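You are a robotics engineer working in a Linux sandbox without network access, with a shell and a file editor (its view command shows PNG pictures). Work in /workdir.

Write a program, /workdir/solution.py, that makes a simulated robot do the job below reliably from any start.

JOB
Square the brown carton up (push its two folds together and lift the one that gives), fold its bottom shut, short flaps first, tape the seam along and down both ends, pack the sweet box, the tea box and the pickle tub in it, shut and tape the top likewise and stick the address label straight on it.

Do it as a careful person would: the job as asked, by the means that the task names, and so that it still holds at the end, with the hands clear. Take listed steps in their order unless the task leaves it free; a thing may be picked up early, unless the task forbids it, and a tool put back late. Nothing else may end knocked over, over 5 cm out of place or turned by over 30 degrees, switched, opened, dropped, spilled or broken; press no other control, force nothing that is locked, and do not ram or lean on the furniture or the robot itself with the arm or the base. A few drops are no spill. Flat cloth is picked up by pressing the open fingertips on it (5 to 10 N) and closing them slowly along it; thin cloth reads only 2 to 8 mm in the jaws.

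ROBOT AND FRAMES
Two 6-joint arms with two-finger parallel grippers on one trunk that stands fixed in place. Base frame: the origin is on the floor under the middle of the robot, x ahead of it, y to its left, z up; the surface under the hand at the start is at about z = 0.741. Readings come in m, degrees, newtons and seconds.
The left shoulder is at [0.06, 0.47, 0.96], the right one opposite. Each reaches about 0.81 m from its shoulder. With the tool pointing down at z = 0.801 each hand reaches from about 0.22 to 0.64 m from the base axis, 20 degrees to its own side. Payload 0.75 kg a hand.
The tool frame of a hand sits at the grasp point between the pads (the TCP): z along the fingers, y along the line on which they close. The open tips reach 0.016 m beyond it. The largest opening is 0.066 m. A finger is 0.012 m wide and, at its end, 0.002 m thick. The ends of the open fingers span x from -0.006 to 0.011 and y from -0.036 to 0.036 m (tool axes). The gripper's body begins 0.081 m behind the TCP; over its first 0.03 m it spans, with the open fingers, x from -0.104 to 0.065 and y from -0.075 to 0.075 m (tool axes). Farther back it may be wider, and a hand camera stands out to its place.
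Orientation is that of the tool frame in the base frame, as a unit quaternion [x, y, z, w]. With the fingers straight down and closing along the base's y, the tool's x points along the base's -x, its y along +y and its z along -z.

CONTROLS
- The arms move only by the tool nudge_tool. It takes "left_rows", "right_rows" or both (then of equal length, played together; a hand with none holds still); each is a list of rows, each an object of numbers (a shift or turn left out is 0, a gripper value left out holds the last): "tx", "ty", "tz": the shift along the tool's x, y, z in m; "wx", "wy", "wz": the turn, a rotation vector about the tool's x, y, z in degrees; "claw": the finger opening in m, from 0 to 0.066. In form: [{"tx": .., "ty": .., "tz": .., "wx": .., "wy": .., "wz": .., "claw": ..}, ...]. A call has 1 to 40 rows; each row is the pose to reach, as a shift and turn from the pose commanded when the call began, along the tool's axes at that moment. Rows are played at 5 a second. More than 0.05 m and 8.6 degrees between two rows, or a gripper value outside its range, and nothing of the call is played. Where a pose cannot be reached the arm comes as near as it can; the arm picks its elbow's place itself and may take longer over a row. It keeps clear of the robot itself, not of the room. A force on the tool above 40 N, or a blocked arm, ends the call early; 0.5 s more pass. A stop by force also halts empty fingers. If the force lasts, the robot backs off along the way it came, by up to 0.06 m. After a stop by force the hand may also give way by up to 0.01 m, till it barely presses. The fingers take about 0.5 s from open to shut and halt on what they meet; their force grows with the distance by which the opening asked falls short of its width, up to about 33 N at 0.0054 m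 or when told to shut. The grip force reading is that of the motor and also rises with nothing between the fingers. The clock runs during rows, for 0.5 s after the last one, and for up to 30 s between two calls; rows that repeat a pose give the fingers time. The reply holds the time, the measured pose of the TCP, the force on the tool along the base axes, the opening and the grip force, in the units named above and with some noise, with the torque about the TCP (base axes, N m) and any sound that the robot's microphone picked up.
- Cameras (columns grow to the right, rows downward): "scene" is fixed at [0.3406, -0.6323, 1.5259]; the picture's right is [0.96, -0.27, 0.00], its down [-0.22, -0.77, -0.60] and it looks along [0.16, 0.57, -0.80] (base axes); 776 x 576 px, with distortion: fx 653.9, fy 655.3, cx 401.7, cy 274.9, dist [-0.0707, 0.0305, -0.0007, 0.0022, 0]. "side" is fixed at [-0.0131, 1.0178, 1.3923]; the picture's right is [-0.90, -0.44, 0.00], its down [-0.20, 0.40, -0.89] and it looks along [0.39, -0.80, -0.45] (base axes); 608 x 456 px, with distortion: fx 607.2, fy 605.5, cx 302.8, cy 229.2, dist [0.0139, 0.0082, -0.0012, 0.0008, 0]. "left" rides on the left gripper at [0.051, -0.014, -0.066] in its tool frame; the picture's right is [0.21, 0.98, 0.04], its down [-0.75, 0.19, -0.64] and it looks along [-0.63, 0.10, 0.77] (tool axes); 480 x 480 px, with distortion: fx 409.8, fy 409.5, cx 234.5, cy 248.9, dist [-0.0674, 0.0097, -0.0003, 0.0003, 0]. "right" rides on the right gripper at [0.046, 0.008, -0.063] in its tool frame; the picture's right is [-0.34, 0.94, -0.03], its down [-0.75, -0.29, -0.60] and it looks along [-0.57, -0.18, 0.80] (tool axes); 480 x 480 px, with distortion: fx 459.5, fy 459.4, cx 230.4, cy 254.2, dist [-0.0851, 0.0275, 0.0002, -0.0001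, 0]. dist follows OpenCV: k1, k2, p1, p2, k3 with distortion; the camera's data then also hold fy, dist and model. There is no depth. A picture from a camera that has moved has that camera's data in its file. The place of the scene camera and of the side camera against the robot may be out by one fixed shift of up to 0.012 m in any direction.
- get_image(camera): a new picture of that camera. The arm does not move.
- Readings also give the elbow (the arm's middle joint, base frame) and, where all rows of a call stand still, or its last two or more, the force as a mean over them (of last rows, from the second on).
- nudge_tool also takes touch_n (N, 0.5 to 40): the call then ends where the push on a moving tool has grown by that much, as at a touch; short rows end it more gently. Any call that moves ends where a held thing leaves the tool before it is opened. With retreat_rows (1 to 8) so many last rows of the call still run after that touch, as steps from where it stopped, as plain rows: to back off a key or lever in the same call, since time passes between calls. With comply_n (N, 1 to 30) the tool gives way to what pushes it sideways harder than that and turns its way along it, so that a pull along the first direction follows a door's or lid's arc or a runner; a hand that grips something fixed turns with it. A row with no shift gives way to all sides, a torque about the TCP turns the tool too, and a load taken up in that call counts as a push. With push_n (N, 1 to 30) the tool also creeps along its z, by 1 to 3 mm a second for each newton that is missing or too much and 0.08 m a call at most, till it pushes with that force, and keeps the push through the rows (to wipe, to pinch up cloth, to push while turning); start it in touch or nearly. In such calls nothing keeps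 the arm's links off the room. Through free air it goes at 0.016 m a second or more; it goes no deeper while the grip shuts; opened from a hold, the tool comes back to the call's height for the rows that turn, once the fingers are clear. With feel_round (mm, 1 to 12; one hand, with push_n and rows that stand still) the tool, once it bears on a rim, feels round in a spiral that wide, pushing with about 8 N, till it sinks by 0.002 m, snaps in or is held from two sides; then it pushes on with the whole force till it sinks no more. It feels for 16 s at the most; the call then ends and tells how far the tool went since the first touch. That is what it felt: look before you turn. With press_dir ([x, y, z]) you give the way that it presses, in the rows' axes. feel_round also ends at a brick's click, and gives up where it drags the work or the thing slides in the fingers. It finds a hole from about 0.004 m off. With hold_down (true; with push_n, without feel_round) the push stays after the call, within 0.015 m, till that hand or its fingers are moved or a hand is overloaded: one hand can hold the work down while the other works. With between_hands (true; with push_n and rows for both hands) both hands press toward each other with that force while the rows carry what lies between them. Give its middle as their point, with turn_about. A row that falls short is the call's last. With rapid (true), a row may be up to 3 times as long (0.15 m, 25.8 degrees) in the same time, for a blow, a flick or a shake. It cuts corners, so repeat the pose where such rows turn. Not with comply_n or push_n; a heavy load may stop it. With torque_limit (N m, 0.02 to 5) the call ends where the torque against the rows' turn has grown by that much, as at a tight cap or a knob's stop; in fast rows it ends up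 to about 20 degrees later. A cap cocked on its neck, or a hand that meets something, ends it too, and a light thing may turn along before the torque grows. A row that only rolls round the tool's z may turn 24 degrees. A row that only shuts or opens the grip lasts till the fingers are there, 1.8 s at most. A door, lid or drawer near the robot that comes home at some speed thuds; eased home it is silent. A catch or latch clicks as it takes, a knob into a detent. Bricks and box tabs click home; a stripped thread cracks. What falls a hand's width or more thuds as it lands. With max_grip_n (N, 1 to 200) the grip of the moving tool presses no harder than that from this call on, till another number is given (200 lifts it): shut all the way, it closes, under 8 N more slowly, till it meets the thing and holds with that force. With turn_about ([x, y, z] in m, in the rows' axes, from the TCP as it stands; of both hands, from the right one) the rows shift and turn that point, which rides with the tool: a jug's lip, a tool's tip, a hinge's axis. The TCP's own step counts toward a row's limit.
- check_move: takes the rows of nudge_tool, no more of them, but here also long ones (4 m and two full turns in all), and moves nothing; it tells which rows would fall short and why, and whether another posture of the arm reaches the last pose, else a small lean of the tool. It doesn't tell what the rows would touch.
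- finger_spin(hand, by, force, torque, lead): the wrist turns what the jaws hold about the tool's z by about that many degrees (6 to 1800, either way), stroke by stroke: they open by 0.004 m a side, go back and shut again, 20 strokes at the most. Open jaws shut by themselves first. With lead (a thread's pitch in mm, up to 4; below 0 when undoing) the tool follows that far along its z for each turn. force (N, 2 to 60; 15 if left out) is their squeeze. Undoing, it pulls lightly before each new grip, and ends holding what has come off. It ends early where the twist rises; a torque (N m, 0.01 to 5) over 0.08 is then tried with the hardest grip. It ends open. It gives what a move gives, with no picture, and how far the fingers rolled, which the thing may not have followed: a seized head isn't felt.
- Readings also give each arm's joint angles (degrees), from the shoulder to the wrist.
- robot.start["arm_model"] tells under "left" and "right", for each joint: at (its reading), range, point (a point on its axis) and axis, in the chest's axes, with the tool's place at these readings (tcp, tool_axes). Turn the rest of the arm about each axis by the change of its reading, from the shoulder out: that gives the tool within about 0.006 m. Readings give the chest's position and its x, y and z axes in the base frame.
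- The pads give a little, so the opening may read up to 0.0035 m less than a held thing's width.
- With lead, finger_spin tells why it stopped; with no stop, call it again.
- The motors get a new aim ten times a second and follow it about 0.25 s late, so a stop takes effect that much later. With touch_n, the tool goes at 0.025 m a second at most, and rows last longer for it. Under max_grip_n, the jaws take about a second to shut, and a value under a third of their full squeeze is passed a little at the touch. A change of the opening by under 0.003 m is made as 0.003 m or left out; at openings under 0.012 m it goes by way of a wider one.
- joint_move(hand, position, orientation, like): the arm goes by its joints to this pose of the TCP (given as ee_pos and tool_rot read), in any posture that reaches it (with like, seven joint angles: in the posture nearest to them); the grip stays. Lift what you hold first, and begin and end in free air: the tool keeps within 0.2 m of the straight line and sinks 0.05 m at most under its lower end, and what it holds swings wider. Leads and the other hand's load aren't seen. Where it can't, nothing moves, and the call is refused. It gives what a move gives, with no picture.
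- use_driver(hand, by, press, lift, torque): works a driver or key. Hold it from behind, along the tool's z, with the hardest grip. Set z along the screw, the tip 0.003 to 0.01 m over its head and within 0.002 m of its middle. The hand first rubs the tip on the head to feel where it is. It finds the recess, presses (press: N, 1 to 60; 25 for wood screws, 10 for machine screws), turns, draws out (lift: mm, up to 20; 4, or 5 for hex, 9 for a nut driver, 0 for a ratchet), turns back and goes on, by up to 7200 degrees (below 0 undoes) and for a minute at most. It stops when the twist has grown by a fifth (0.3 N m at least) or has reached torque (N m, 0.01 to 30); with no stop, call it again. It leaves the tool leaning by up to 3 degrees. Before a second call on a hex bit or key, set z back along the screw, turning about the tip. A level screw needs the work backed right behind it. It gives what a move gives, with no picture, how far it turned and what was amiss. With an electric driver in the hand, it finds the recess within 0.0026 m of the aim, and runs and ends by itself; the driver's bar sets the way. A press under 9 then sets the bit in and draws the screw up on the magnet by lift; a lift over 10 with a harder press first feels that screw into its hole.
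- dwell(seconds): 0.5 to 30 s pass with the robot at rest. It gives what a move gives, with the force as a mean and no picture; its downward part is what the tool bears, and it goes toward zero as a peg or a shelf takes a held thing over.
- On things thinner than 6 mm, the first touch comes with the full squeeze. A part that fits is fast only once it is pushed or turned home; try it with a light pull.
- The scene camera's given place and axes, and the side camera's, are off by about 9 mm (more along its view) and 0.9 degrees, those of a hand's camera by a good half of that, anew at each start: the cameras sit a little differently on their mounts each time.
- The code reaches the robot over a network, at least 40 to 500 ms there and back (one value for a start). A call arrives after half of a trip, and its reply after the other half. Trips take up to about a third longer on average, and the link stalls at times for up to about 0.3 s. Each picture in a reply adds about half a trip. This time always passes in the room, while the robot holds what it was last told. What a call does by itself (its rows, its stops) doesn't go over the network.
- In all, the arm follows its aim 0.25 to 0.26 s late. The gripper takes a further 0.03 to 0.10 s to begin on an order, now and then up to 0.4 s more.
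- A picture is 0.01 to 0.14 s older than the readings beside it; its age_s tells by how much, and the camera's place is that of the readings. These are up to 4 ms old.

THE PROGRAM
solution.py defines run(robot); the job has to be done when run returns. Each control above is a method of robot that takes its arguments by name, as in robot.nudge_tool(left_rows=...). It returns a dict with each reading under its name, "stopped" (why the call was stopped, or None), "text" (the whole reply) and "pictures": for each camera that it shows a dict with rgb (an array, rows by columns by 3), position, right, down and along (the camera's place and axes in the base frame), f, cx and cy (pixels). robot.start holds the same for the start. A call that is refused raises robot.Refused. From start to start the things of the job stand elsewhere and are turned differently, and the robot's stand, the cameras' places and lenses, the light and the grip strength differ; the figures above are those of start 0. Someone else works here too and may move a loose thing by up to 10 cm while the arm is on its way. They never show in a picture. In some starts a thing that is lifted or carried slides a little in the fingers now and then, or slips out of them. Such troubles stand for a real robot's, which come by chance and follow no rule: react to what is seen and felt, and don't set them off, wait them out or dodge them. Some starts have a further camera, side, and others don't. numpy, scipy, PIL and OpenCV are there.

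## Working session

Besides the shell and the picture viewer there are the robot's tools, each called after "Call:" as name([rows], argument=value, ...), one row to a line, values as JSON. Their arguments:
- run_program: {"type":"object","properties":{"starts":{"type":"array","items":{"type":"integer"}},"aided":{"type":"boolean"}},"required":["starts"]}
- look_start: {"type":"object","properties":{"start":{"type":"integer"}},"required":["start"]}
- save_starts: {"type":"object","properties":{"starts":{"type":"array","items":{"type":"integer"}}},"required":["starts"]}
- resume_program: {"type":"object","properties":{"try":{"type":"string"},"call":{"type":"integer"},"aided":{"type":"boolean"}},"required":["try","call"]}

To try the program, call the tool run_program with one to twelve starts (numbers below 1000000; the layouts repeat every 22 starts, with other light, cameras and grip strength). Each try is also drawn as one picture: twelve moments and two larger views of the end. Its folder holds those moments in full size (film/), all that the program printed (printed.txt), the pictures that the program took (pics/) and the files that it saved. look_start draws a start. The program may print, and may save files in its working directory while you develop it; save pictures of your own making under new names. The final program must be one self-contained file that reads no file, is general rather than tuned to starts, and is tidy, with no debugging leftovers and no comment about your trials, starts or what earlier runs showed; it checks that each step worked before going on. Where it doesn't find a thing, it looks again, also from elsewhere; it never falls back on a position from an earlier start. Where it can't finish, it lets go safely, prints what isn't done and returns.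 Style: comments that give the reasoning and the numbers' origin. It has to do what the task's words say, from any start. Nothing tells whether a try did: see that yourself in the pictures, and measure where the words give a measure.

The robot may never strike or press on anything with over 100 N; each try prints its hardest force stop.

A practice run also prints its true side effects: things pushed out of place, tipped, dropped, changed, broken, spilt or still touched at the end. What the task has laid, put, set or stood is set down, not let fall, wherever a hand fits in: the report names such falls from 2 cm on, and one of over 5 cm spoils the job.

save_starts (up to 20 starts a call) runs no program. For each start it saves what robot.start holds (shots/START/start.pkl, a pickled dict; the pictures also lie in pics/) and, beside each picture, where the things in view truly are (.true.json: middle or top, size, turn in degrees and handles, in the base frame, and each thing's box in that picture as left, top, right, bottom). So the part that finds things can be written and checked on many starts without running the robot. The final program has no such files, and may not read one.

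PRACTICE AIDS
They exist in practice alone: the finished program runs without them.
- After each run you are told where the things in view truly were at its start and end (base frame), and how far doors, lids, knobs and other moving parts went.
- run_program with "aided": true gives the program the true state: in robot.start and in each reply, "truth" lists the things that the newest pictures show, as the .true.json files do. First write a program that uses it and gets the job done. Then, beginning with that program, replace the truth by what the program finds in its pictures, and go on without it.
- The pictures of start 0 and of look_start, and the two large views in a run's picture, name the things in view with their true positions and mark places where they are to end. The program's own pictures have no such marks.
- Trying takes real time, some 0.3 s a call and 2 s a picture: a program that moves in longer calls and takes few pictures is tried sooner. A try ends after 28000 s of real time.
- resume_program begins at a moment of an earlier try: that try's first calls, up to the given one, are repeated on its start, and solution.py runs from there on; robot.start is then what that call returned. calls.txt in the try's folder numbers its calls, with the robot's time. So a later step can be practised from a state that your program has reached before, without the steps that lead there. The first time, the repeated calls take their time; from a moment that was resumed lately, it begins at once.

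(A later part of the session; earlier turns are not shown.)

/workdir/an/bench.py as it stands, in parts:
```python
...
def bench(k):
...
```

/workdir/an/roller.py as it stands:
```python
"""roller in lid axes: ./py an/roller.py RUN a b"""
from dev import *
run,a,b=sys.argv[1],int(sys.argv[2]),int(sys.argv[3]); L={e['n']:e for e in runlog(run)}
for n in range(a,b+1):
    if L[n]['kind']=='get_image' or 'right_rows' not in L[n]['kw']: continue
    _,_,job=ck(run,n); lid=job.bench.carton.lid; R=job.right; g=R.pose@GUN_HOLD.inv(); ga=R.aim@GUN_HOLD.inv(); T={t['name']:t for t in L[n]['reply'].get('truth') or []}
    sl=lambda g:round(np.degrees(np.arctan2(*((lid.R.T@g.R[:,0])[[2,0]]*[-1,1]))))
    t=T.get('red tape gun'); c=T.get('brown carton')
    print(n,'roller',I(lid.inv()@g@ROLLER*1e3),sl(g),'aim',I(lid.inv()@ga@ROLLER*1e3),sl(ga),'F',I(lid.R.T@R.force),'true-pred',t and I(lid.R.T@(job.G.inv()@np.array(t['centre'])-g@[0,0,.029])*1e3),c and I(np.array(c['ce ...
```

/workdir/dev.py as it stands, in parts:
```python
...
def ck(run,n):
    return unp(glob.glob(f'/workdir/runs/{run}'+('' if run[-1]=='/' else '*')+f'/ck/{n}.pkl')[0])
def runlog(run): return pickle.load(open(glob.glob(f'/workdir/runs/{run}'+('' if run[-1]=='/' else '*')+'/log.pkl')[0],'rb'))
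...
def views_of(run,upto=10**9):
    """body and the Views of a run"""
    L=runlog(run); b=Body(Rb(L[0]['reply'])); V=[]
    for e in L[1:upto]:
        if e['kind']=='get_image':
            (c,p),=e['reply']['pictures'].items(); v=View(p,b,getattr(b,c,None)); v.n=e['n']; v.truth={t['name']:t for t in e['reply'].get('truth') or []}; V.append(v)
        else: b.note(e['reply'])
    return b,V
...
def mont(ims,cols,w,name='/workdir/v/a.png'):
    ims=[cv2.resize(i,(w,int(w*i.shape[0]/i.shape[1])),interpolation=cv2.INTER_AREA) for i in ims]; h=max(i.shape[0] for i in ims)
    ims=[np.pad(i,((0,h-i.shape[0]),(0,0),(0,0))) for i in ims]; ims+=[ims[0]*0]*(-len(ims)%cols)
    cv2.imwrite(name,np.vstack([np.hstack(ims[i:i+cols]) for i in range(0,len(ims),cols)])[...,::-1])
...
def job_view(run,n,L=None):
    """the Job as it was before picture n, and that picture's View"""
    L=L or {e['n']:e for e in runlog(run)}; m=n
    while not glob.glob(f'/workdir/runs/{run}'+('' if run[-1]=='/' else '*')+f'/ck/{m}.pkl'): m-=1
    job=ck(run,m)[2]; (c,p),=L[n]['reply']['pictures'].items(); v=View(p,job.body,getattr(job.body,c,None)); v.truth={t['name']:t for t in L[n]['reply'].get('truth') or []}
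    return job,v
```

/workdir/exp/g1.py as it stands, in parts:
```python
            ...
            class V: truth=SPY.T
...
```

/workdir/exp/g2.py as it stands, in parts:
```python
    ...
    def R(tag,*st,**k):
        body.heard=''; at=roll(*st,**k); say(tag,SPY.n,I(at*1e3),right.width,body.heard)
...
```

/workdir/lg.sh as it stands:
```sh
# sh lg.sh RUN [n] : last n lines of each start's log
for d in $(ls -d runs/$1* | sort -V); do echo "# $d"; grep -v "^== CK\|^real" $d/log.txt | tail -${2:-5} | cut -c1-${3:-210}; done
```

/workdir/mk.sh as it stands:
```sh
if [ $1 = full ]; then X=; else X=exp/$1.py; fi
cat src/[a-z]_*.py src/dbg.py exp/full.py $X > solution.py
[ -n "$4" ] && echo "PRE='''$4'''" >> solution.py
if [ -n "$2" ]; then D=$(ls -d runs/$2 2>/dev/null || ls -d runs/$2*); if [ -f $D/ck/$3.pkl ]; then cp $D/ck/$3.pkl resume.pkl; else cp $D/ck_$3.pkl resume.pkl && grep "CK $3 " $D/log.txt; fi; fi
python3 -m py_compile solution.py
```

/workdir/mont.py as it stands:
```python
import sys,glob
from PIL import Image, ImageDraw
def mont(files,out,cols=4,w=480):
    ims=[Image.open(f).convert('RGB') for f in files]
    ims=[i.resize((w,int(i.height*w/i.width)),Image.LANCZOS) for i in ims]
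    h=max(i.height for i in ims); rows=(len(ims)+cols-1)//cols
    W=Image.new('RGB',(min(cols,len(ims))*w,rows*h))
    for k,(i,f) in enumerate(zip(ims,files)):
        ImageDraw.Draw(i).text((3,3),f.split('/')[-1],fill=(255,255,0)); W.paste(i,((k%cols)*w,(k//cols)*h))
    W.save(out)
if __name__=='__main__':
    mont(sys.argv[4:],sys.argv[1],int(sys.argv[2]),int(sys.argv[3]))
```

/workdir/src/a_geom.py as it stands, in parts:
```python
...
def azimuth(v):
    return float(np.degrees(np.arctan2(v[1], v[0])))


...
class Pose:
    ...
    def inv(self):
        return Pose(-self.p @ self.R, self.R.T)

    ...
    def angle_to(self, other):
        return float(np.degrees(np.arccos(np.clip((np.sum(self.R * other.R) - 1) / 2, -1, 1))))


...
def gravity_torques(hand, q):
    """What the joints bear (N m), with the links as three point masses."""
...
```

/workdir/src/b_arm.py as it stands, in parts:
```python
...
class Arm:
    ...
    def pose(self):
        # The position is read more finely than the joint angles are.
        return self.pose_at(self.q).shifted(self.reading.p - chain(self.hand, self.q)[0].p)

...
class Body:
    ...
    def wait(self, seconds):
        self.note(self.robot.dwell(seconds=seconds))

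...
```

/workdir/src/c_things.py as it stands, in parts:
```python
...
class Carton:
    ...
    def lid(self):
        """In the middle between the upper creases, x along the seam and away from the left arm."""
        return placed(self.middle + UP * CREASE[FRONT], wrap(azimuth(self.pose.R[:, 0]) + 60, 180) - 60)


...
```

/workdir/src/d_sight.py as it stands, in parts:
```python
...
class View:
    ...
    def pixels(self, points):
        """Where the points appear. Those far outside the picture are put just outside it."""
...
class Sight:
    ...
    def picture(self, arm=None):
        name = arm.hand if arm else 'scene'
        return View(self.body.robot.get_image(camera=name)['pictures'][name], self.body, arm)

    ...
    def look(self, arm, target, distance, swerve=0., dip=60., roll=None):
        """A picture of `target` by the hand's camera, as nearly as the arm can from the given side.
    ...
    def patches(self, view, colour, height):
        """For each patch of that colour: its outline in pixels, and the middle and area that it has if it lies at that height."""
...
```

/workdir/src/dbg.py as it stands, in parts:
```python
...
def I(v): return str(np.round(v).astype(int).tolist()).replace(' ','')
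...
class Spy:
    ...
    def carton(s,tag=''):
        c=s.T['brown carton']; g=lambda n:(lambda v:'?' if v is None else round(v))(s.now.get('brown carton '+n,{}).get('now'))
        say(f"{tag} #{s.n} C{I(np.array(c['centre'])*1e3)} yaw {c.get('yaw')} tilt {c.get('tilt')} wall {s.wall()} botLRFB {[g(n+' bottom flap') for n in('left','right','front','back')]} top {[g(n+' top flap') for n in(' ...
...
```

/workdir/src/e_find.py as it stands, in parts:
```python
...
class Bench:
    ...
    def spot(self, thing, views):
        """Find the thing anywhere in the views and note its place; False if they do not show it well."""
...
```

Call:
resume_program(try="060_start16", call=199, aided=true)

```text
start 16: the program ran to its end; ended at 657 s after 128 calls; force stops 0; side effects: parcel back bottom is still touched; parcel gun is still touched; picture: runs/064_start16/film.png
truly, at the start (base frame, m): brown carton middle [0.504, -0.144, 0.734], turned -103.0 degrees; sweet box middle [0.345, 0.173, 0.75], turned -94.0 degrees; brown carton inside top [0.461, -0.134, 0.811], turned -103.0 degrees; tea box middle [0.336, 0.026, 0.752], turned -63.0 degrees; pickle tub middle [0.407, 0.035, 0.752], turned 170.0 degrees; address label middle [0.514, 0.153, 0.808], turned -80.0 degrees; label feeder middle [0.539, 0.158, 0.77], turned -80.0 degrees; brown carton left bottom flap middle [0.428, -0.095, 0.741], turned to 0.0 degrees (shut 90.0, open 0.0); brown carton front bottom flap middle [0.418, -0.124, 0.734], turned to 0.0 degrees (shut 90.0, open 0.0); brown carton back bottom flap middle [0.384, -0.27, 0.743], turned to 0.0 degrees (shut 90.0, open 0.0); brown carton left wall middle [0.511, -0.114, 0.741], turned to 2.0 degrees (shut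 90.0, open 0.0); brown carton right bottom flap middle [0.381, -0.3, 0.737], turned to -0.0 degrees (shut 90.0, open 0.0); brown carton back wall middle [0.471, -0.29, 0.743], turned to 178.0 degrees (shut 90.0, open 0.0); brown carton right wall middle [0.464, -0.319, 0.737], turned to 2.0 degrees (shut 90.0, open 0.0); brown carton left top flap middle [0.594, -0.133, 0.741], turned to 0.0 degrees (shut 90.0, open 0.0); brown carton front top flap middle [0.591, -0.164, 0.734], turned to 0.0 degrees (shut 90.0, open 0.0)
truly, at the end (base frame, m): brown carton middle [0.377, -0.158, 0.858], turned -26.0 degrees; sweet box middle [0.555, 0.308, 0.75], turned -17.0 degrees; brown carton inside top [0.411, -0.089, 0.903], turned -26.0 degrees; tea box middle [0.406, 0.299, 0.752], turned -171.0 degrees; pickle tub middle [0.259, 0.262, 0.752], turned 48.0 degrees; address label middle [0.514, 0.153, 0.808], turned -80.0 degrees; brown carton back bottom flap middle [0.434, -0.058, 0.909], turned to 90.3 degrees (shut 90.0, open 0.0); brown carton back wall middle [0.452, -0.023, 0.859], turned to 92.5 degrees (shut 90.0, open 0.0); red tape gun middle [0.286, -0.078, 1.019], turned -35.0 degrees; brown carton left bottom flap middle [0.352, -0.062, 0.905], turned to 90.0 degrees (shut 90.0, open 0.0); brown carton right bottom flap middle [0.477, -0.12, 0.905], turned to 90.0 degrees (shut 90.0, open 0.0); brown carton front bottom flap middle [0.394, -0.124, 0.909], turned to 90.2 degrees (shut 90.0, open 0.0); brown carton left wall middle [0.319, -0.043, 0.859], turned to 87.5 degrees (shut 90.0, open 0.0); brown carton right wall middle [0.51, -0.138, 0.859], turned to 87.5 degrees (shut 90.0, open 0.0); brown carton back top flap middle [0.452, -0.022, 0.77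], turned to -1.3 degrees (shut 90.0, open 0.0); brown carton left top flap middle [0.318, -0.042, 0.774], turned to -1.2 degrees (shut 90.0, open 0.0)
truly, parts that move: brown carton left bottom flap turns from 90 (shut) to 0 (open) degrees: 0 at the start, 0 to 101.9 on the way, 90 at the end; brown carton front bottom flap turns from 90 (shut) to 0 (open) degrees: 0 at the start, 0 to 90.6 on the way, 90.2 at the end; brown carton back bottom flap turns from 90 (shut) to 0 (open) degrees: 0 at the start, 0 to 90.7 on the way, 90.3 at the end; brown carton left wall turns from 90 (shut) to 0 (open) degrees: 2 at the start, 2 to 87.5 on the way, 87.5 at the end; brown carton right bottom flap turns from 90 (shut) to 0 (open) degrees: -0 at the start, -0 to 102.4 on the way, 90 at the end; brown carton back wall turns from 90 (shut) to 0 (open) degrees: 178 at the start, 92.5 to 178 on the way, 92.5 at the end; brown carton right wall turns from 90 (shut) to 0 (open) degrees: 2 at the start, 2 to 87.5 on the way, 87.5 at the end; brown carton left top flap turns from 90 (shut) to 0 (open) degrees: 0 at the start, -1.3 to 0 on the way, -1.2 at the end
```

```bash
cd /workdir && sh lg.sh 064 70 160; ls runs/064*/p
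```

```text
# runs/064_start16
spot #203 tape gun False
spot #206 tape gun True
spot #219 tape gun True
spot #222 tape gun True
spot #235 tape gun True
spot #238 tape gun True
spot #251 tape gun True
REFUSED joint_move it found no way there; nothing moved
REFUSED joint_move it found no way there; nothing moved
REFUSED joint_move it found no way there; nothing moved
108 20
pre 267 [132,-2,-51] 0.0219 
press 269 [108,5,-47] 0.0234 
TEXT 270 ['heard: rip']
up 270 [106,9,-25] 0.0237 rip
TEXT 271 ['heard: rip']
up 271 [105,9,3] 0.0238 rip
edge 272 [107,6,34] 0.0219 
TEXT 274 ['heard: rip, rip']
top 274 [33,3,19] 0.0221 rip, rip
TEXT 280 ['heard: rip, rip, rip, rip, rip']
TEXT 283 ['heard: snap, rip']
TEXT 285 ['heard: snap']
whole False
pre 289 [132,0,-47] 0.0221 
press 291 [106,6,-50] 0.0234 
up 292 [103,8,-27] 0.024 
up 293 [101,9,-4] 0.0243 
edge 294 [110,5,34] 0.0219 
TEXT 296 ['heard: rip']
top 296 [33,7,24] 0.0221 rip
TEXT 297 ['heard: snap']
whole False
pre 306 [133,-2,-49] 0.0219 
press 308 [107,8,-46] 0.0237 
up 309 [107,8,-25] 0.0237 
up 310 [107,8,-1] 0.0237 
edge 311 [109,6,36] 0.0219 
top 313 [37,8,29] 0.0221 
EXC 324 Failed('the tape is not cut') end_strip | ["raise Failed('the tape is not cut')"] 
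202_right.png
203_scene.png
205_right.png
206_scene.png
218_right.png
219_scene.png
221_right.png
222_scene.png
234_right.png
235_scene.png
237_right.png
238_scene.png
250_right.png
251_scene.png
254_right.png
273_scene.png
287_scene.png
295_scene.png
304_scene.png
312_scene.png
```

```bash
cd /workdir && cat > /tmp/a.py <<'E'
from dev import *
L=runlog('064')
for e in L:
    t=[t for t in e['reply'].get('truth') or [] if t['name']=='red tape gun']
    if e['kind']=='get_image' and t and e['n']<256: print(e['n'],t[0]['centre'],t[0]['yaw'])
ims=[]
for n in(273,287,295,304,312):
    job,v=job_view('064',n); c=v.pixels(np.array([job.bench.carton.lid.p]))[0].astype(int)
    ims.append(v.rgb[c[1]-90:c[1]+110,c[0]-130:c[0]+170])
mont(ims,3,520)
E
./py /tmp/a.py
```

```text
254 [0.644, -0.504, 0.761] -3.0
```

View /workdir/v/a.png

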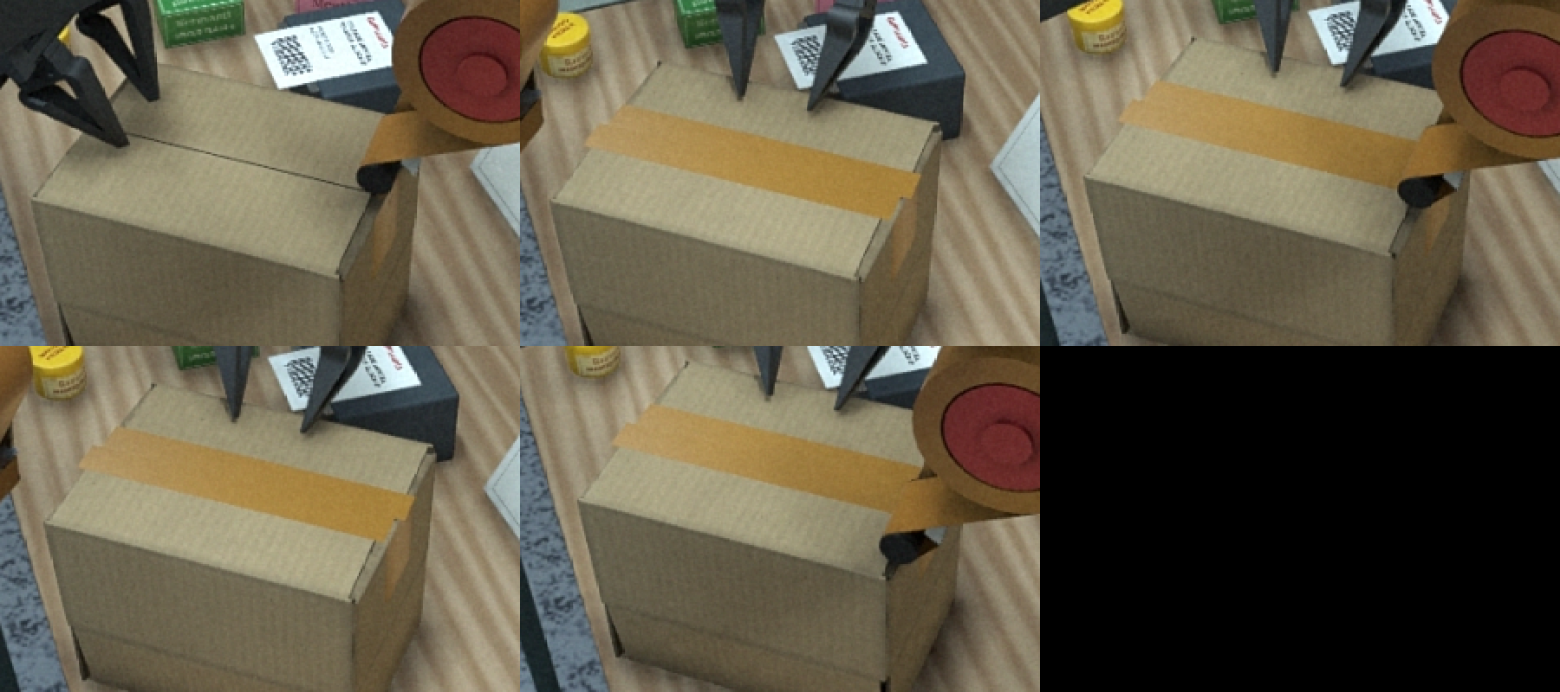

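View /workdir/runs/064_start16/film.png

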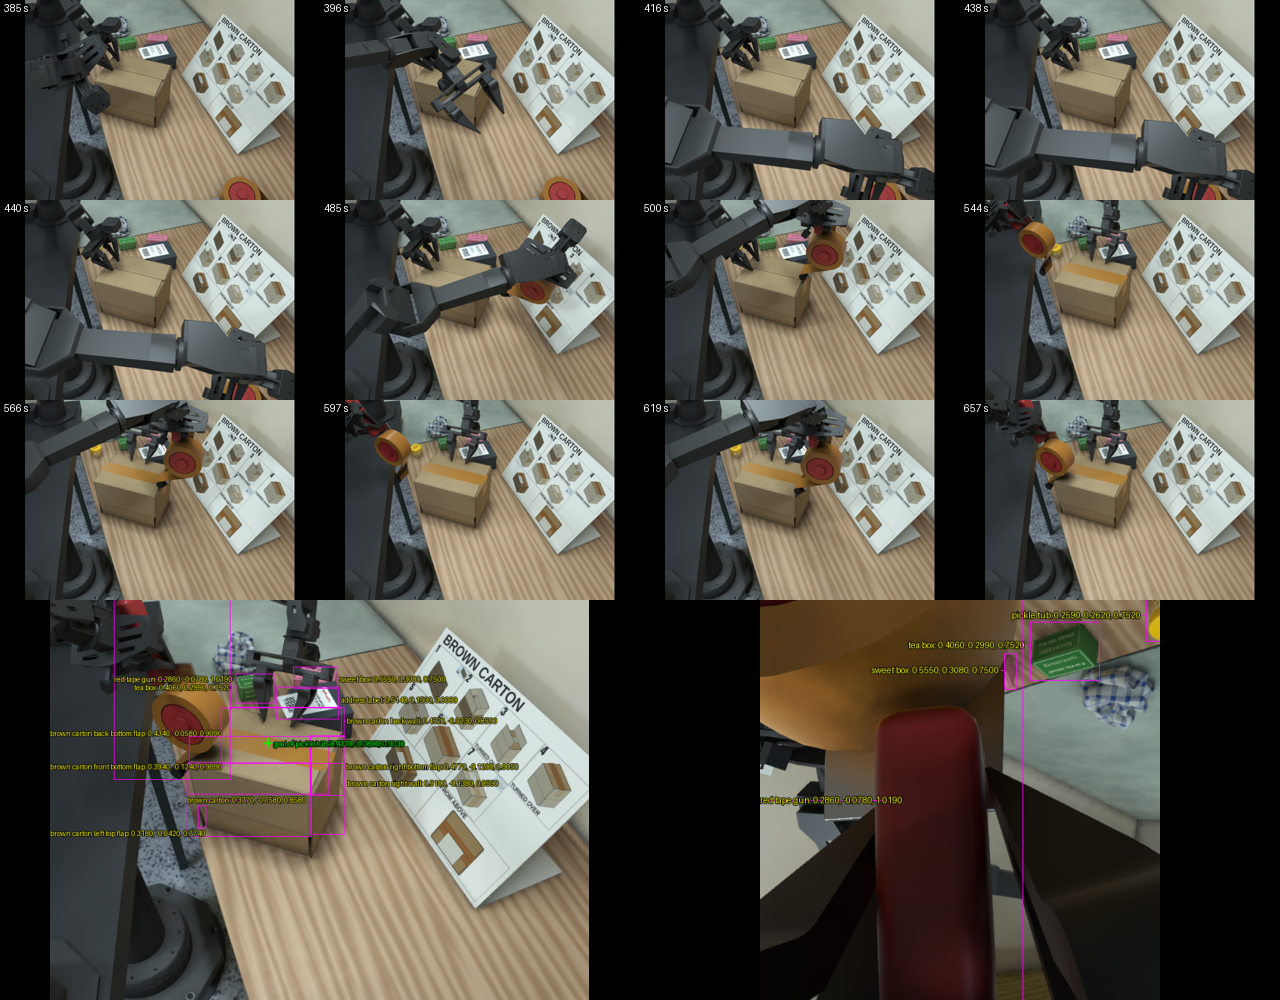

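```bash
cd /workdir; cat > /tmp/a.py <<'E'
from dev import *
for n in(207,211,213,214,216,220,223,229,236,239,245,252):
    try: j=ck('064',n)[2]
    except: continue
    g=j.bench.gun.pose; print(n,I(g.p*1e3),round(azimuth(g.R[:,0]),1),'hand in gun',I(g.inv()@j.right.pose.p*1e3),I(j.right.pose.p*1e3),j.right.width,I(j.gun_shift.p*1e3),round(azimuth(j.gun_shift.R[:,0])),I(np.degrees(j.right.q)))
E
./py /tmp/a.py; ./py an/roller.py 064 274 287
```

```text
207 [635,-497,730] 2.0 hand in gun [-169,111,323] [462,-392,1053] 0.048 [0,0,0] 0 [37,4,106,-64,76,-62]
211 [635,-497,730] 2.0 hand in gun [-75,-17,31] [561,-517,761] 0.048 [0,0,0] 0 [-5,40,90,-1,38,-9]
213 [635,-497,730] 2.0 hand in gun [-77,-14,30] [559,-513,760] 0.0218 [0,0,0] 0 [-4,40,90,-3,38,-3]
214 [635,-497,730] 2.0 hand in gun [-77,-8,29] [558,-507,759] 0.0478 [0,0,0] 0 [-4,40,91,-3,37,-3]
216 [635,-497,730] -3.0 hand in gun [-77,-16,78] [557,-508,808] 0.0658 [0,0,0] -5 [-4,34,90,-3,44,-2]
220 [639,-500,730] -2.8 hand in gun [-80,-9,258] [558,-504,988] 0.0658 [0,0,0] -5 [-11,28,66,17,84,15]
223 [639,-500,730] -2.8 hand in gun [-81,-8,258] [558,-504,988] 0.0478 [0,0,0] -5 [-11,28,66,17,84,15]
229 [639,-500,730] -2.8 hand in gun [-76,-18,30] [562,-514,760] 0.0218 [0,0,0] -5 [-4,40,89,-3,38,-3]
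236 [639,-500,730] -2.7 hand in gun [-80,-9,254] [558,-505,984] 0.0658 [0,0,0] -5 [-11,28,66,17,84,15]
239 [639,-500,730] -2.6 hand in gun [-80,-9,257] [559,-506,987] 0.0478 [0,0,0] -5 [-11,28,65,17,84,15]
245 [639,-500,730] -2.6 hand in gun [-76,-18,30] [562,-514,760] 0.0218 [0,0,0] -5 [-4,40,89,-3,38,-4]
252 [639,-500,730] -2.4 hand in gun [-79,-9,256] [559,-505,986] 0.0398 [0,0,0] -5 [-11,28,65,17,84,15]
274 roller [33,3,19] 86 aim [37,-9,-9] 86 F [-1,3,8] true-pred [-1,1,-2] [378,-156,858] rip, rip
280 roller [-111,-1,7] 47 aim [-116,-5,-5] 48 F [5,-5,-1] true-pred [1,1,2] [377,-157,858] rip, rip, rip, rip, rip
281 roller [-127,-4,4] 40 aim [-127,-4,0] 39 F [3,-5,-4] true-pred [2,2,-3] [377,-157,858] 
282 roller [-136,2,8] 21 aim [-135,0,3] 20 F [5,-4,-3] true-pred [2,2,-2] [377,-157,858] 
283 roller [-108,-1,-19] 20 aim [-87,-6,-21] 19 F [-5,-2,0] true-pred [2,1,-5] [377,-157,858] snap, rip
284 roller [-109,0,-33] 21 aim [-87,-6,-34] 19 F [-7,0,-1] true-pred [2,1,-5] [377,-157,858] 
285 roller [-103,-1,-34] 45 aim [-82,-4,-30] 44 F [-8,6,-6] true-pred [1,0,-6] [377,-157,858] snap
286 roller [-168,-1,-18] 50 aim [-166,0,-20] 50 F [-1,1,-8] true-pred [0,1,-6] [377,-157,858] 
```

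```bash
cd /workdir && for r in 057 058; do grep -n "TEXT.*\(rip\|snap\)" runs/$r*/log.txt | cut -d: -f2- | tr '\n' ' ' | sed "s/TEXT//g;s/heard: //g;s/[][']//g"; echo; done; cat an/roller.py; ./py mont.py v/a.png 3 400 runs/064*/p/202_right.png runs/064*/p/205_right.png runs/064*/p/218_right.png
```

```text
 195 rip, rip  197 rip, rip, rip  203 rip, rip, rip, rip, rip  206 rip 
 195 rip, rip  196 rip  197 rip, rip, rip  202 rip, rip, rip, rip  205 rip  206 snap  369 rip  370 snap, rip, rip  372 rip, rip  377 rip, rip, rip, rip, rip, rip  380 rip, snap, rip  381 snap 
"""roller in lid axes: ./py an/roller.py RUN a b"""
from dev import *
run,a,b=sys.argv[1],int(sys.argv[2]),int(sys.argv[3]); L={e['n']:e for e in runlog(run)}
for n in range(a,b+1):
    if L[n]['kind']=='get_image' or 'right_rows' not in L[n]['kw']: continue
    _,_,job=ck(run,n); lid=job.bench.carton.lid; R=job.right; g=R.pose@GUN_HOLD.inv(); ga=R.aim@GUN_HOLD.inv(); T={t['name']:t for t in L[n]['reply'].get('truth') or []}
    sl=lambda g:round(np.degrees(np.arctan2(*((lid.R.T@g.R[:,0])[[2,0]]*[-1,1]))))
    t=T.get('red tape gun'); c=T.get('brown carton')
    print(n,'roller',I(lid.inv()@g@ROLLER*1e3),sl(g),'aim',I(lid.inv()@ga@ROLLER*1e3),sl(ga),'F',I(lid.R.T@R.force),'true-pred',t and I(lid.R.T@(job.G.inv()@np.array(t['centre'])-g@[0,0,.029])*1e3),c and I(np.array(c['centre'])*1e3),L[n]['reply'].get('heard') or '')
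```

View /workdir/v/a.png

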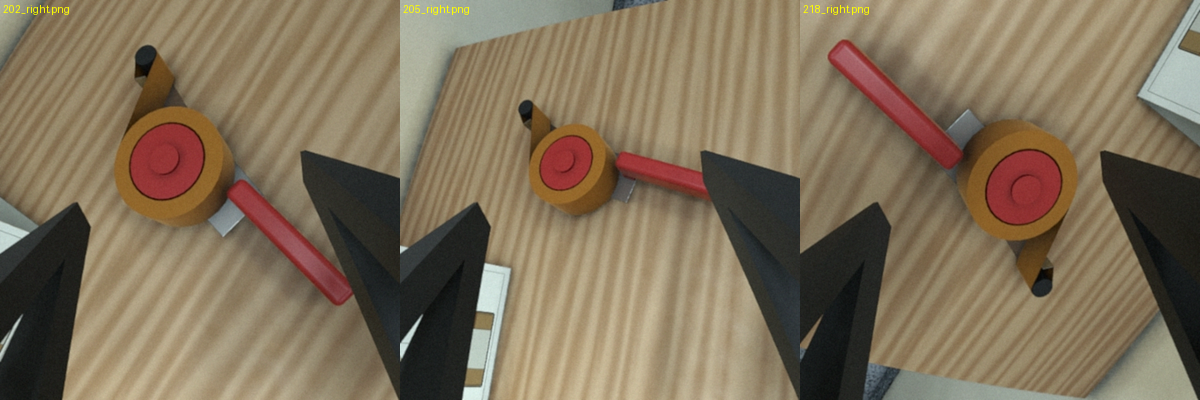

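```bash
cd /workdir && ./py an/roller.py 058 193 207 | cut -c1-120; ./py an/roller.py 058 367 382 | cut -c1-120; ./py an/roller.py 057 203 207| cut -c1-120; cat > /tmp/a.py <<'E'
import dev
from dev import *
L={e['n']:e for e in runlog('064')}
fo=dev.fit_outline
def f(s,*a):
    r=fo(s,*a); print('   ',[v.arm and v.arm.hand for v,_ in s],I(r[0]*[1e3,1e3,1,1e3,1e3,1e3]),r[1]*1e3,r[2]); return r
dev.fit_outline=f
for ns in((202,203),(205,202,206),(218,219)):
    job=job_view('064',ns[0],L)[0]; V=[]
    for n in ns:
        j,v=job_view('064',n,L); v.arm=v.arm and job.right; V.append(v)
    print(ns,[(I(m*1e3),round(a*1e6)) for v,_,m,a in job.bench.patches(job.bench.gun,V)]); print(job.bench.spot(job.bench.gun,V),I(job.G.inv()@np.array([.644,-.504,.76])*1e3))
E
./py /tmp/a.py
```

```text
193 roller [138,4,-48] 100 aim [141,3,-48] 100 F [-4,-3,-5] true-pred [-1,4,1] [408,-163,868] 
194 roller [106,7,-53] 101 aim [76,21,-47] 103 F [3,-4,-8] true-pred [2,5,1] [408,-163,868] 
195 roller [106,13,-1] 101 aim [75,25,7] 103 F [2,-4,-8] true-pred [2,5,1] [407,-163,868] rip, rip
196 roller [113,10,22] 91 aim [109,11,29] 90 F [9,10,0] true-pred [-2,5,-1] [407,-164,868] rip
197 roller [32,11,20] 85 aim [20,2,-6] 87 F [5,4,10] true-pred [-2,5,-1] [407,-164,868] rip, rip, rip
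198 roller [37,10,19] 85 aim [39,-6,-10] 86 F [1,3,11] true-pred [-2,5,-1] [407,-164,868] 
202 roller [-101,5,9] 46 aim [-115,-1,-5] 48 F [1,0,5] true-pred [-3,4,3] [405,-167,868] rip, rip, rip, rip
203 roller [-125,-1,-2] 40 aim [-126,0,0] 40 F [4,-6,-4] true-pred [-3,4,-1] [405,-167,868] 
204 roller [-133,5,2] 26 aim [-135,4,3] 26 F [3,-2,-2] true-pred [-3,4,-1] [405,-167,868] 
205 roller [-112,2,-50] 25 aim [-87,-4,-45] 24 F [-7,-1,-1] true-pred [-2,5,-3] [405,-167,868] rip
206 roller [-104,3,-46] 45 aim [-83,-3,-42] 44 F [-8,7,-6] true-pred [-2,5,-4] [405,-167,868] snap
207 roller [-164,2,-26] 50 aim [-166,3,-20] 50 F [-1,1,-7] true-pred [-3,5,-5] [405,-167,868] 
368 roller [150,-3,-47] 108 aim [141,3,-48] 108 F [-4,-2,-3] true-pred [-1,5,0] [398,-110,794] 
369 roller [114,4,-51] 109 aim [73,20,-48] 111 F [8,1,-5] true-pred [0,5,0] [398,-110,794] rip
370 roller [107,8,-2] 109 aim [72,25,7] 111 F [3,-2,-8] true-pred [2,5,0] [398,-110,794] snap, rip, rip
371 roller [116,5,22] 91 aim [109,11,30] 90 F [8,8,-3] true-pred [-2,6,-1] [398,-110,794] 
372 roller [40,5,17] 86 aim [18,-1,-7] 87 F [5,3,8] true-pred [-2,6,-1] [398,-110,794] rip, rip
373 roller [44,4,16] 85 aim [37,-8,-12] 86 F [-1,0,8] true-pred [-2,7,-1] [398,-110,794] 
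377 roller [-97,-2,7] 46 aim [-115,-2,-5] 48 F [3,-4,3] true-pred [-2,6,2] [398,-110,794] rip, rip, rip, rip, rip, rip
378 roller [-121,-3,1] 40 aim [-127,-1,0] 40 F [2,-3,-2] true-pred [-2,6,0] [398,-110,794] 
379 roller [-133,1,-1] 33 aim [-137,3,3] 33 F [-1,1,-2] true-pred [-2,6,-1] [398,-110,794] 
380 roller [-106,-3,-50] 32 aim [-82,-5,-45] 31 F [-8,-1,0] true-pred [-2,5,-6] [398,-110,794] rip, snap, rip
381 roller [-105,-1,-48] 45 aim [-80,-4,-44] 44 F [-10,6,-4] true-pred [-2,6,-5] [399,-110,794] snap
382 roller [-157,-3,-28] 50 aim [-166,3,-20] 50 F [0,1,-8] true-pred [-2,6,-6] [399,-110,794] 
203 roller [-101,4,9] 46 aim [-115,-1,-5] 48 F [2,1,4] true-pred [-2,4,3] [405,-168,868] rip, rip, rip, rip, rip
204 roller [-127,1,-1] 40 aim [-126,0,0] 40 F [2,-3,-4] true-pred [-2,4,0] [405,-168,868] 
205 roller [-134,5,3] 26 aim [-135,4,3] 26 F [2,-1,-3] true-pred [-3,4,-1] [405,-168,868] 
206 roller [-112,2,-68] 26 aim [-88,-7,-64] 24 F [-7,-2,0] true-pred [-2,4,-4] [405,-168,868] rip
207 roller [-111,3,-63] 44 aim [-84,-5,-61] 43 F [-9,6,-4] true-pred [-2,4,-5] [405,-169,868] 
(202, 203) [('[537,-503]', 2386), ('[657,-482]', 3868), ('[672,-478]', 3206), ('[528,278]', 3858)]
    ['right', None] [629,-492,-3,70,60,55] [3.75 4.05] [0.57 0.6 ]
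    ['right'] [547,-497,181,70,60,55] [3.7] [0.57]
    ['right', None] [629,-492,-3,70,60,55] [3.75 4.06] [0.57 0.6 ]
    ['right'] [617,-490,-2,70,60,55] [0.74] [0.57]
    ['right', None] [629,-492,-3,70,60,55] [3.74 4.06] [0.57 0.6 ]
    ['right'] [617,-490,-2,70,60,55] [0.73] [0.57]
    [None] [539,175,-85,70,60,55] [4.01] [0.77]
    [None] [539,175,-85,70,60,55] [4.02] [0.77]
    [None] [539,242,92,70,60,55] [3.64] [0.77]
    ['right', None] [629,-492,-3,70,60,55] [3.61 3.97] [0.57 0.6 ]
    ['right'] [617,-490,-2,70,60,55] [0.67] [0.57]
    ['right', None] [629,-492,-3,70,60,55] [3.61 3.98] [0.57 0.6 ]
    ['right'] [617,-490,-2,70,60,55] [0.67] [0.57]
    ['right', None] [629,-492,-3,70,60,55] [3.61 3.98] [0.57 0.6 ]
    ['right'] [617,-490,-2,70,60,55] [0.67] [0.57]
False [635,-500,758]
(205, 202, 206) [('[553,-500]', 2848), ('[673,-486]', 4254), ('[537,-503]', 2386), ('[657,-482]', 3868), ('[672,-478]', 3207), ('[528,278]', 3953)]
    ['right', 'right', None] [632,-492,-4,70,60,55] [2.07 3.64 3.04] [0.53 0.57 0.6 ]
    ['right', None] [638,-504,14,70,60,55] [2.22 2.5 ] [0.53 0.6 ]
    ['right', 'right', None] [632,-492,-4,70,60,55] [2.08 3.63 3.06] [0.53 0.57 0.6 ]
    ['right', None] [635,-497,2,70,60,55] [0.98 3.08] [0.53 0.6 ]
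    ['right', 'right', None] [632,-492,-4,70,60,55] [2.04 3.62 3.05] [0.53 0.57 0.6 ]
    ['right', None] [635,-497,2,70,60,55] [0.98 3.08] [0.53 0.6 ]
    ['right', 'right', None] [631,-492,-4,70,60,55] [1.87 3.44 3.03] [0.53 0.57 0.6 ]
    ['right', 'right', None] [631,-492,-4,70,60,55] [1.86 3.44 3.03] [0.53 0.57 0.6 ]
    ['right', 'right', None] [631,-492,-4,70,60,55] [1.84 3.43 3.04] [0.53 0.57 0.6 ]
    [None] [520,215,-106,70,60,55] [5.05] [0.73]
    [None] [533,249,73,70,60,55] [3.58] [0.73]
    [None] [533,249,73,70,60,55] [3.59] [0.73]
True [635,-500,758]
(218, 219) [('[673,-492]', 4203), ('[548,-511]', 2528), ('[686,-487]', 1372), ('[529,277]', 3893)]
    ['right', None] [639,-500,-3,70,60,55] [1.44 4.  ] [1. 0.]
    ['right'] [639,-500,-3,70,60,55] [1.44] [1.]
    ['right', None] [639,-500,-3,70,60,55] [1.44 4.  ] [1. 0.]
    ['right'] [639,-500,-3,70,60,55] [1.44] [1.]
    ['right', None] [639,-500,-3,70,60,55] [1.43 4.  ] [1. 0.]
    ['right'] [639,-500,-3,70,60,55] [1.43] [1.]
    [None] [531,220,-100,70,60,55] [5.] [0.8]
    [None] [534,239,84,70,60,55] [3.57] [0.8]
    [None] [534,239,84,70,60,55] [3.58] [0.8]
    ['right', None] [639,-500,-3,70,60,55] [1.27 4.  ] [1. 0.]
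    ['right'] [639,-500,-3,70,60,55] [1.27] [1.]
    ['right', None] [639,-500,-3,70,60,55] [1.26 4.  ] [1. 0.]
    ['right'] [639,-500,-3,70,60,55] [1.26] [1.]
    ['right', None] [639,-500,-3,70,60,55] [1.26 4.  ] [1. 0.]
    ['right'] [639,-500,-3,70,60,55] [1.26] [1.]
True [635,-500,758]
```

```bash
cd /workdir && cat > /tmp/a.py <<'E'
from dev import *
L={e['n']:e for e in runlog('064')}
for n in range(199,207):
    r=L[n]['reply']; print(n,L[n]['kind'],r['time'],r['right_joint angles'],r['right_ee_pos'],[p.get('age_s') for p in (r.get('pictures') or {}).values()])
e=ck('064',201)[2].right.errors; print(np.degrees(e[:6]),e[6:9]*1e3,np.degrees(e[9:12]),e[12:15]*1e3,np.degrees(e[15:]))
b,V=views_of('060_start16/',60)
for v in V:
    if v.arm is b.right: print(v.n,I(np.degrees(v.q)))
E
./py /tmp/a.py; sed -n 1,75p src/d_sight.py
```

```text
199 start 388.2 [-6.6, 18.6, 0.0, 118.4, -83.1, -8.2, -108.0] [0.5544, -0.4988, 0.8634] []
200 nudge_tool 390.1 [-6.6, 18.7, 0.0, 118.4, -81.8, -8.3, -109.8] [0.5548, -0.4986, 0.8634] []
201 joint_move 391.8 [11.2, 5.2, 0.0, 114.5, -64.5, 31.4, -87.2] [0.5423, -0.4705, 0.9818] []


# ======================================================================== seeing

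def told_pose(picture):
    return Pose(picture['position'], axes_zx(picture['along'], np.array(picture['right'])))


class View:
    """A picture, with the camera that took it. The camera's true pose follows the calibration as that improves."""

    def __init__(self, picture, body, arm=None):
        self.rgb, self.body, self.arm = picture['rgb'], body, arm
        self.told, self.q = told_pose(picture), arm and arm.q
        self.focal = np.array([picture['f'], picture.get('fy', picture['f'])])
        self.centre, self.dist = np.array([picture['cx'], picture['cy']]), picture.get('dist', np.zeros(5))
        self.size = np.array(self.rgb.shape[1::-1])
        # Logarithms: brightness, red against green, green against blue. Shade changes only the first.
        r, g, b = cv2.split(np.log(cv2.GaussianBlur(self.rgb.astype(np.float32), (0, 0), .6) + 6))
        self.tones = np.dstack([(r + g + b) / 3, r - g, g - b])
        # Of its own arm, a hand's camera sees the fingers and what they carry.
        self.robot = Solids(TRUNK + [b for a in body.arms for b in a.boxes()[len(BODY) * (a is arm):]])
        self.place()

    def place(self):
        errors = self.arm.errors[12:] if self.arm else self.body.scene_errors
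        self.pose = self.told @ Pose(errors[:3], from_vec(errors[3:]))
        if self.arm:
            self.pose = self.arm.pose_at(self.q) @ chain(self.arm.hand, self.q)[0].inv() @ self.pose

    def pixels(self, points):
        """Where the points appear. Those far outside the picture are put just outside it."""
        local = (points - self.pose.p) @ self.pose.R
        x, y = (np.clip(local[..., k] / np.maximum(local[..., 2], 1e-4), -1, 1) for k in (0, 1))
        k1, k2, p1, p2, _ = self.dist
        r = x * x + y * y
        scale = 1 + r * (k1 + r * k2) + 2 * (p1 * y + p2 * x)
        return np.stack([x * scale + p2 * r, y * scale + p1 * r], -1) * self.focal + self.centre

    def ground(self, pixels, height):
        """The points at that height which appear at the pixels."""
        flat = cv2.undistortPoints(((pixels - self.centre) / self.focal).reshape(-1, 1, 2), np.eye(3), np.array(self.dist))
        rays = np.column_stack([flat[:, 0], np.ones(len(flat))]) @ self.pose.R.T
        return self.pose.p + rays * ((height - self.pose.p[2]) / np.minimum(rays[:, 2:], -.05))

    def tones_at(self, pixels):
        flat = pixels.reshape(len(pixels), -1, 2).astype(np.float32)
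        tones = cv2.remap(self.tones, flat, None, cv2.INTER_LINEAR, borderMode=cv2.BORDER_CONSTANT, borderValue=(np.nan,) * 3)
        return tones.reshape(*pixels.shape[:-1], 3)

    def sees(self, points, boxes=(), margin=.003):
        """Whether each point lies in the picture, hidden neither by the robot nor by the boxes."""
        at = self.pixels(points)
        seen = ((at > 4) & (at < self.size - 5)).all(1) & ~self.robot.hide(self.pose.p, points, margin)
        return seen & ~Solids(boxes).hide(self.pose.p, points, -.0003) if len(boxes) else seen


def warm(tones):
    """Card, tape and wood, as against the robot, the floor and paper."""
    return (tones[..., 1] + tones[..., 2] > .18) & (tones[..., 1] > -.15) & (tones[..., 2] > .02)


def pale(tones):
    return (np.abs(tones[..., 1:]).max(-1) < .22) & (tones[..., 0] > 4.4)


@lru_cache(maxsize=None)
def rim(half_x, half_y):
    """A rectangle's edges in pieces of about 2 cm, each as its start, its end and a point 1 mm inside."""
    corners = np.array([(1, 1, 0), (-1, 1, 0), (-1, -1, 0), (1, -1, 0)]) * [half_x, half_y, 0]
    pieces = []
    for a, b in zip(corners, np.roll(corners, -1, 0)):
        n = max(1, round(norm(b - a) / .022))
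        pieces += [a + np.outer(k + np.array([.1, .9, .5]), b - a) / n + np.outer([0, 0, .001], np.cross(UP, unit(b - a)))
                   for k in range(n)]Traceback (most recent call last):
  File "/tmp/a.py", line 4, in <module>
    r=L[n]['reply']; print(n,L[n]['kind'],r['time'],r['right_joint angles'],r['right_ee_pos'],[p.get('age_s') for p in (r.get('pictures') or {}).values()])
                                          ~^^^^^^^^
KeyError: 'time'
```

```bash
cd /workdir && cat > /tmp/a.py <<'E'
from dev import *
L={e['n']:e for e in runlog('064')}
for n in (202,205,218,221,254):
    j,v=job_view('064',n,L); r=j.right; m=r.reading@j.bench.sight.mounts[r]
    print(n,L[n]['reply']['pictures']['right'].get('age_s'),I((v.told.p-m.p)*1e3),round(v.told.angle_to(m),2),'aim err',np.degrees(r.q-r.aim_q),I(np.degrees(r.q)),gravity_torques('right',r.q))
e=ck('064',201)[2].right.errors; print(np.degrees(e[:6]),e[6:9]*1e3,np.degrees(e[9:12]),e[12:15]*1e3,np.degrees(e[15:]))
b,V=views_of('060_start16/',60)
for v in V:
    if v.arm is b.right: print(v.n,I(np.degrees(v.q)))
print(L[202]['reply']['text'])
E
./py /tmp/a.py
```

```text
202 0.117 [-1,0,0] 0.27 aim err [-0.1   0.26  0.14 -0.65 -0.24  0.56] [11,5,114,-64,31,-87] [ 0.    5.26  3.5   0.23  0.04 -0.01]
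205 0.102 [0,0,1] 0.17 aim err [-0.06  0.14  0.07  0.1  -0.19 -0.06] [37,4,106,-64,75,-62] [ 0.    5.06  3.47  0.5  -0.12 -0.02]
218 0.114 [0,0,1] 0.2 aim err [ 0.04  0.15  0.14 -0.07 -0.11 -0.18] [-11,27,67,17,83,15] [ 0.    7.56  3.7  -0.17  0.11  0.03]
221 0.113 [0,0,0] 0.2 aim err [ 0.06 -0.3   0.24  0.14 -0.1   0.08] [-11,28,66,17,84,15] [ 0.    7.6   3.71 -0.17  0.11  0.03]
254 0.095 [0,0,0] 0.23 aim err [-0.11  0.24 -0.08 -0.35 -0.28  0.25] [-6,21,122,164,9,9] [ 0.    5.87  2.6  -0.01 -0.4   0.01]
[-0.33 -0.15  0.44  2.62  1.88  1.26] [ 1.24 -1.28 -0.32] [ 0.34  0.19 -0.19] [ 4.06 -2.69 -4.74] [-0.24 -0.33 -0.11]
6 [-9,9,62,-1,122,-14]
9 [0,-16,139,78,37,80]
11 [69,11,105,-40,85,-4]
13 [-6,-1,121,30,50,-128]
15 [27,37,41,9,119,4]
17 [63,-21,157,-114,26,-122]
19 [-7,0,120,-120,-70,-151]
21 [-35,-25,117,-141,-82,-145]
taken
```

```bash
cd /workdir && cat > /tmp/a.py <<'E'
from dev import *
L={e['n']:e for e in runlog('064')}
ims=[]
for n in (202,205,218):
    j,v=job_view('064',n,L); h=j.bench.height
    X,Y=np.meshgrid(np.linspace(.42,.82,400),np.linspace(-.3,-.7,400)); P=np.stack([X,Y,X*0+h+.05],-1)
    px=v.pixels(P).astype(np.float32); im=cv2.remap(v.rgb,px,None,cv2.INTER_LINEAR)
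    for t in range(0,400,50): im[t,::4]=255; im[::4,t]=255
    ims.append(im); print(I(v.pose.p*1e3),v.pose.R[:,2],I(v.told.p*1e3),v.told.R[:,2],v.pose.angle_to(v.told))
mont(ims,3,400)
E
./py /tmp/a.py
```

```text
[508,-495,1059] [ 0.36  0.07 -0.93] [516,-478,1063] [ 0.37  0.05 -0.93] 4.833678168456619
[419,-386,1132] [ 0.49 -0.16 -0.86] [430,-373,1136] [ 0.51 -0.17 -0.84] 4.134398286072332
[507,-485,1060] [ 0.48 -0.1  -0.87] [510,-492,1054] [ 0.51 -0.13 -0.85] 4.017884085567404
```

View /workdir/v/a.png

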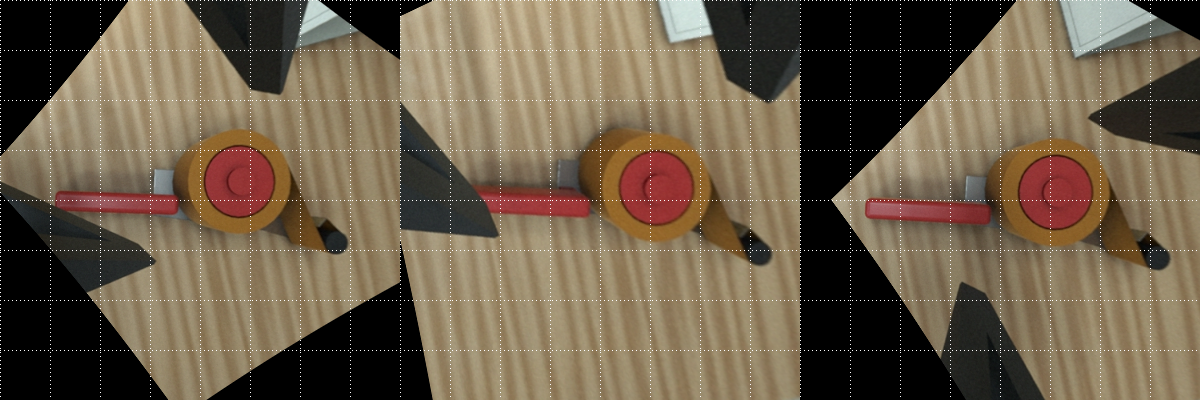

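```bash
cd /workdir && cat > exp/g3.py <<'E'
def main(job):
    body,right,bench=job.body,job.right,job.bench; s=bench.sight; t=bench.gun.pose@[-.02,0,.05]
    s.picture(right); body.wait(1); s.picture(right)
    for sw,dip,roll in((0,65,45),(0,65,90),(0,65,135),(0,65,180),(0,65,225),(0,65,270),(0,65,315),(-20,50,330),(20,50,20),(30,45,60),(-30,45,300),(0,80,20),(0,80,330),(0,50,90),(0,50,270)):
        with suppress(NoRoom):
            s.look(right,t,.32,sw,dip,roll); body.wait(1); s.picture(right)
E
sh mk.sh g3 064 201
```

```text
(no output)
```

Call:
resume_program(try="064_start16", call=201)

```text
start 16: the program ran to its end; ended at 471 s after 63 calls; force stops 0; side effects: parcel back bottom is still touched; parcel front bottom is still touched; picture: runs/065_start16/film.png
truly, at the start (base frame, m): brown carton middle [0.504, -0.144, 0.734], turned -103.0 degrees; sweet box middle [0.345, 0.173, 0.75], turned -94.0 degrees; brown carton inside top [0.461, -0.134, 0.811], turned -103.0 degrees; tea box middle [0.336, 0.026, 0.752], turned -63.0 degrees; pickle tub middle [0.407, 0.035, 0.752], turned 170.0 degrees; address label middle [0.514, 0.153, 0.808], turned -80.0 degrees; label feeder middle [0.539, 0.158, 0.77], turned -80.0 degrees; brown carton left bottom flap middle [0.428, -0.095, 0.741], turned to 0.0 degrees (shut 90.0, open 0.0); brown carton front bottom flap middle [0.418, -0.124, 0.734], turned to 0.0 degrees (shut 90.0, open 0.0); brown carton back bottom flap middle [0.384, -0.27, 0.743], turned to 0.0 degrees (shut 90.0, open 0.0); brown carton left wall middle [0.511, -0.114, 0.741], turned to 2.0 degrees (shut 90.0, open 0.0); brown carton right bottom flap middle [0.381, -0.3, 0.737], turned to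 -0.0 degrees (shut 90.0, open 0.0); brown carton back wall middle [0.471, -0.29, 0.743], turned to 178.0 degrees (shut 90.0, open 0.0); brown carton right wall middle [0.464, -0.319, 0.737], turned to 2.0 degrees (shut 90.0, open 0.0); brown carton left top flap middle [0.594, -0.133, 0.741], turned to 0.0 degrees (shut 90.0, open 0.0); brown carton front top flap middle [0.591, -0.164, 0.734], turned to 0.0 degrees (shut 90.0, open 0.0)
truly, at the end (base frame, m): brown carton middle [0.378, -0.155, 0.859], turned -26.0 degrees; sweet box middle [0.555, 0.308, 0.75], turned -17.0 degrees; brown carton inside top [0.412, -0.087, 0.903], turned -26.0 degrees; tea box middle [0.406, 0.299, 0.752], turned -171.0 degrees; pickle tub middle [0.259, 0.262, 0.752], turned 48.0 degrees; address label middle [0.514, 0.153, 0.808], turned -80.0 degrees; brown carton left bottom flap middle [0.353, -0.059, 0.901], turned to 96.5 degrees (shut 90.0, open 0.0); brown carton left wall middle [0.32, -0.04, 0.859], turned to 87.4 degrees (shut 90.0, open 0.0); brown carton back bottom flap middle [0.435, -0.055, 0.909], turned to 90.5 degrees (shut 90.0, open 0.0); brown carton front bottom flap middle [0.395, -0.121, 0.909], turned to 90.5 degrees (shut 90.0, open 0.0); brown carton back wall middle [0.452, -0.021, 0.859], turned to 92.6 degrees (shut 90.0, open 0.0); brown carton right bottom flap middle [0.478, -0.117, 0.901], turned to 96.9 degrees (shut 90.0, open 0.0); brown carton left top flap middle [0.319, -0.04, 0.774], turned to -1.3 degrees (shut 90.0, open 0.0); brown carton back top flap middle [0.452, -0.021, 0.77], turned to 0.4 degrees (shut 90.0, open 0.0); brown carton front top flap middle [0.38, -0.151, 0.77], turned to 6.5 degrees (shut 90.0, open 0.0); brown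 carton right wall middle [0.511, -0.136, 0.859], turned to 87.4 degrees (shut 90.0, open 0.0)
truly, parts that move: brown carton left bottom flap turns from 90 (shut) to 0 (open) degrees: 0 at the start, 0 to 101.9 on the way, 96.5 at the end; brown carton front bottom flap turns from 90 (shut) to 0 (open) degrees: 0 at the start, 0 to 90.6 on the way, 90.5 at the end; brown carton back bottom flap turns from 90 (shut) to 0 (open) degrees: 0 at the start, 0 to 90.7 on the way, 90.5 at the end; brown carton left wall turns from 90 (shut) to 0 (open) degrees: 2 at the start, 2 to 87.4 on the way, 87.4 at the end; brown carton right bottom flap turns from 90 (shut) to 0 (open) degrees: -0 at the start, -0 to 102.4 on the way, 96.9 at the end; brown carton back wall turns from 90 (shut) to 0 (open) degrees: 178 at the start, 92.6 to 178 on the way, 92.6 at the end; brown carton right wall turns from 90 (shut) to 0 (open) degrees: 2 at the start, 2 to 87.4 on the way, 87.4 at the end; brown carton left top flap turns from 90 (shut) to 0 (open) degrees: 0 at the start, -1.3 to 0 on the way, -1.3 at the end
```

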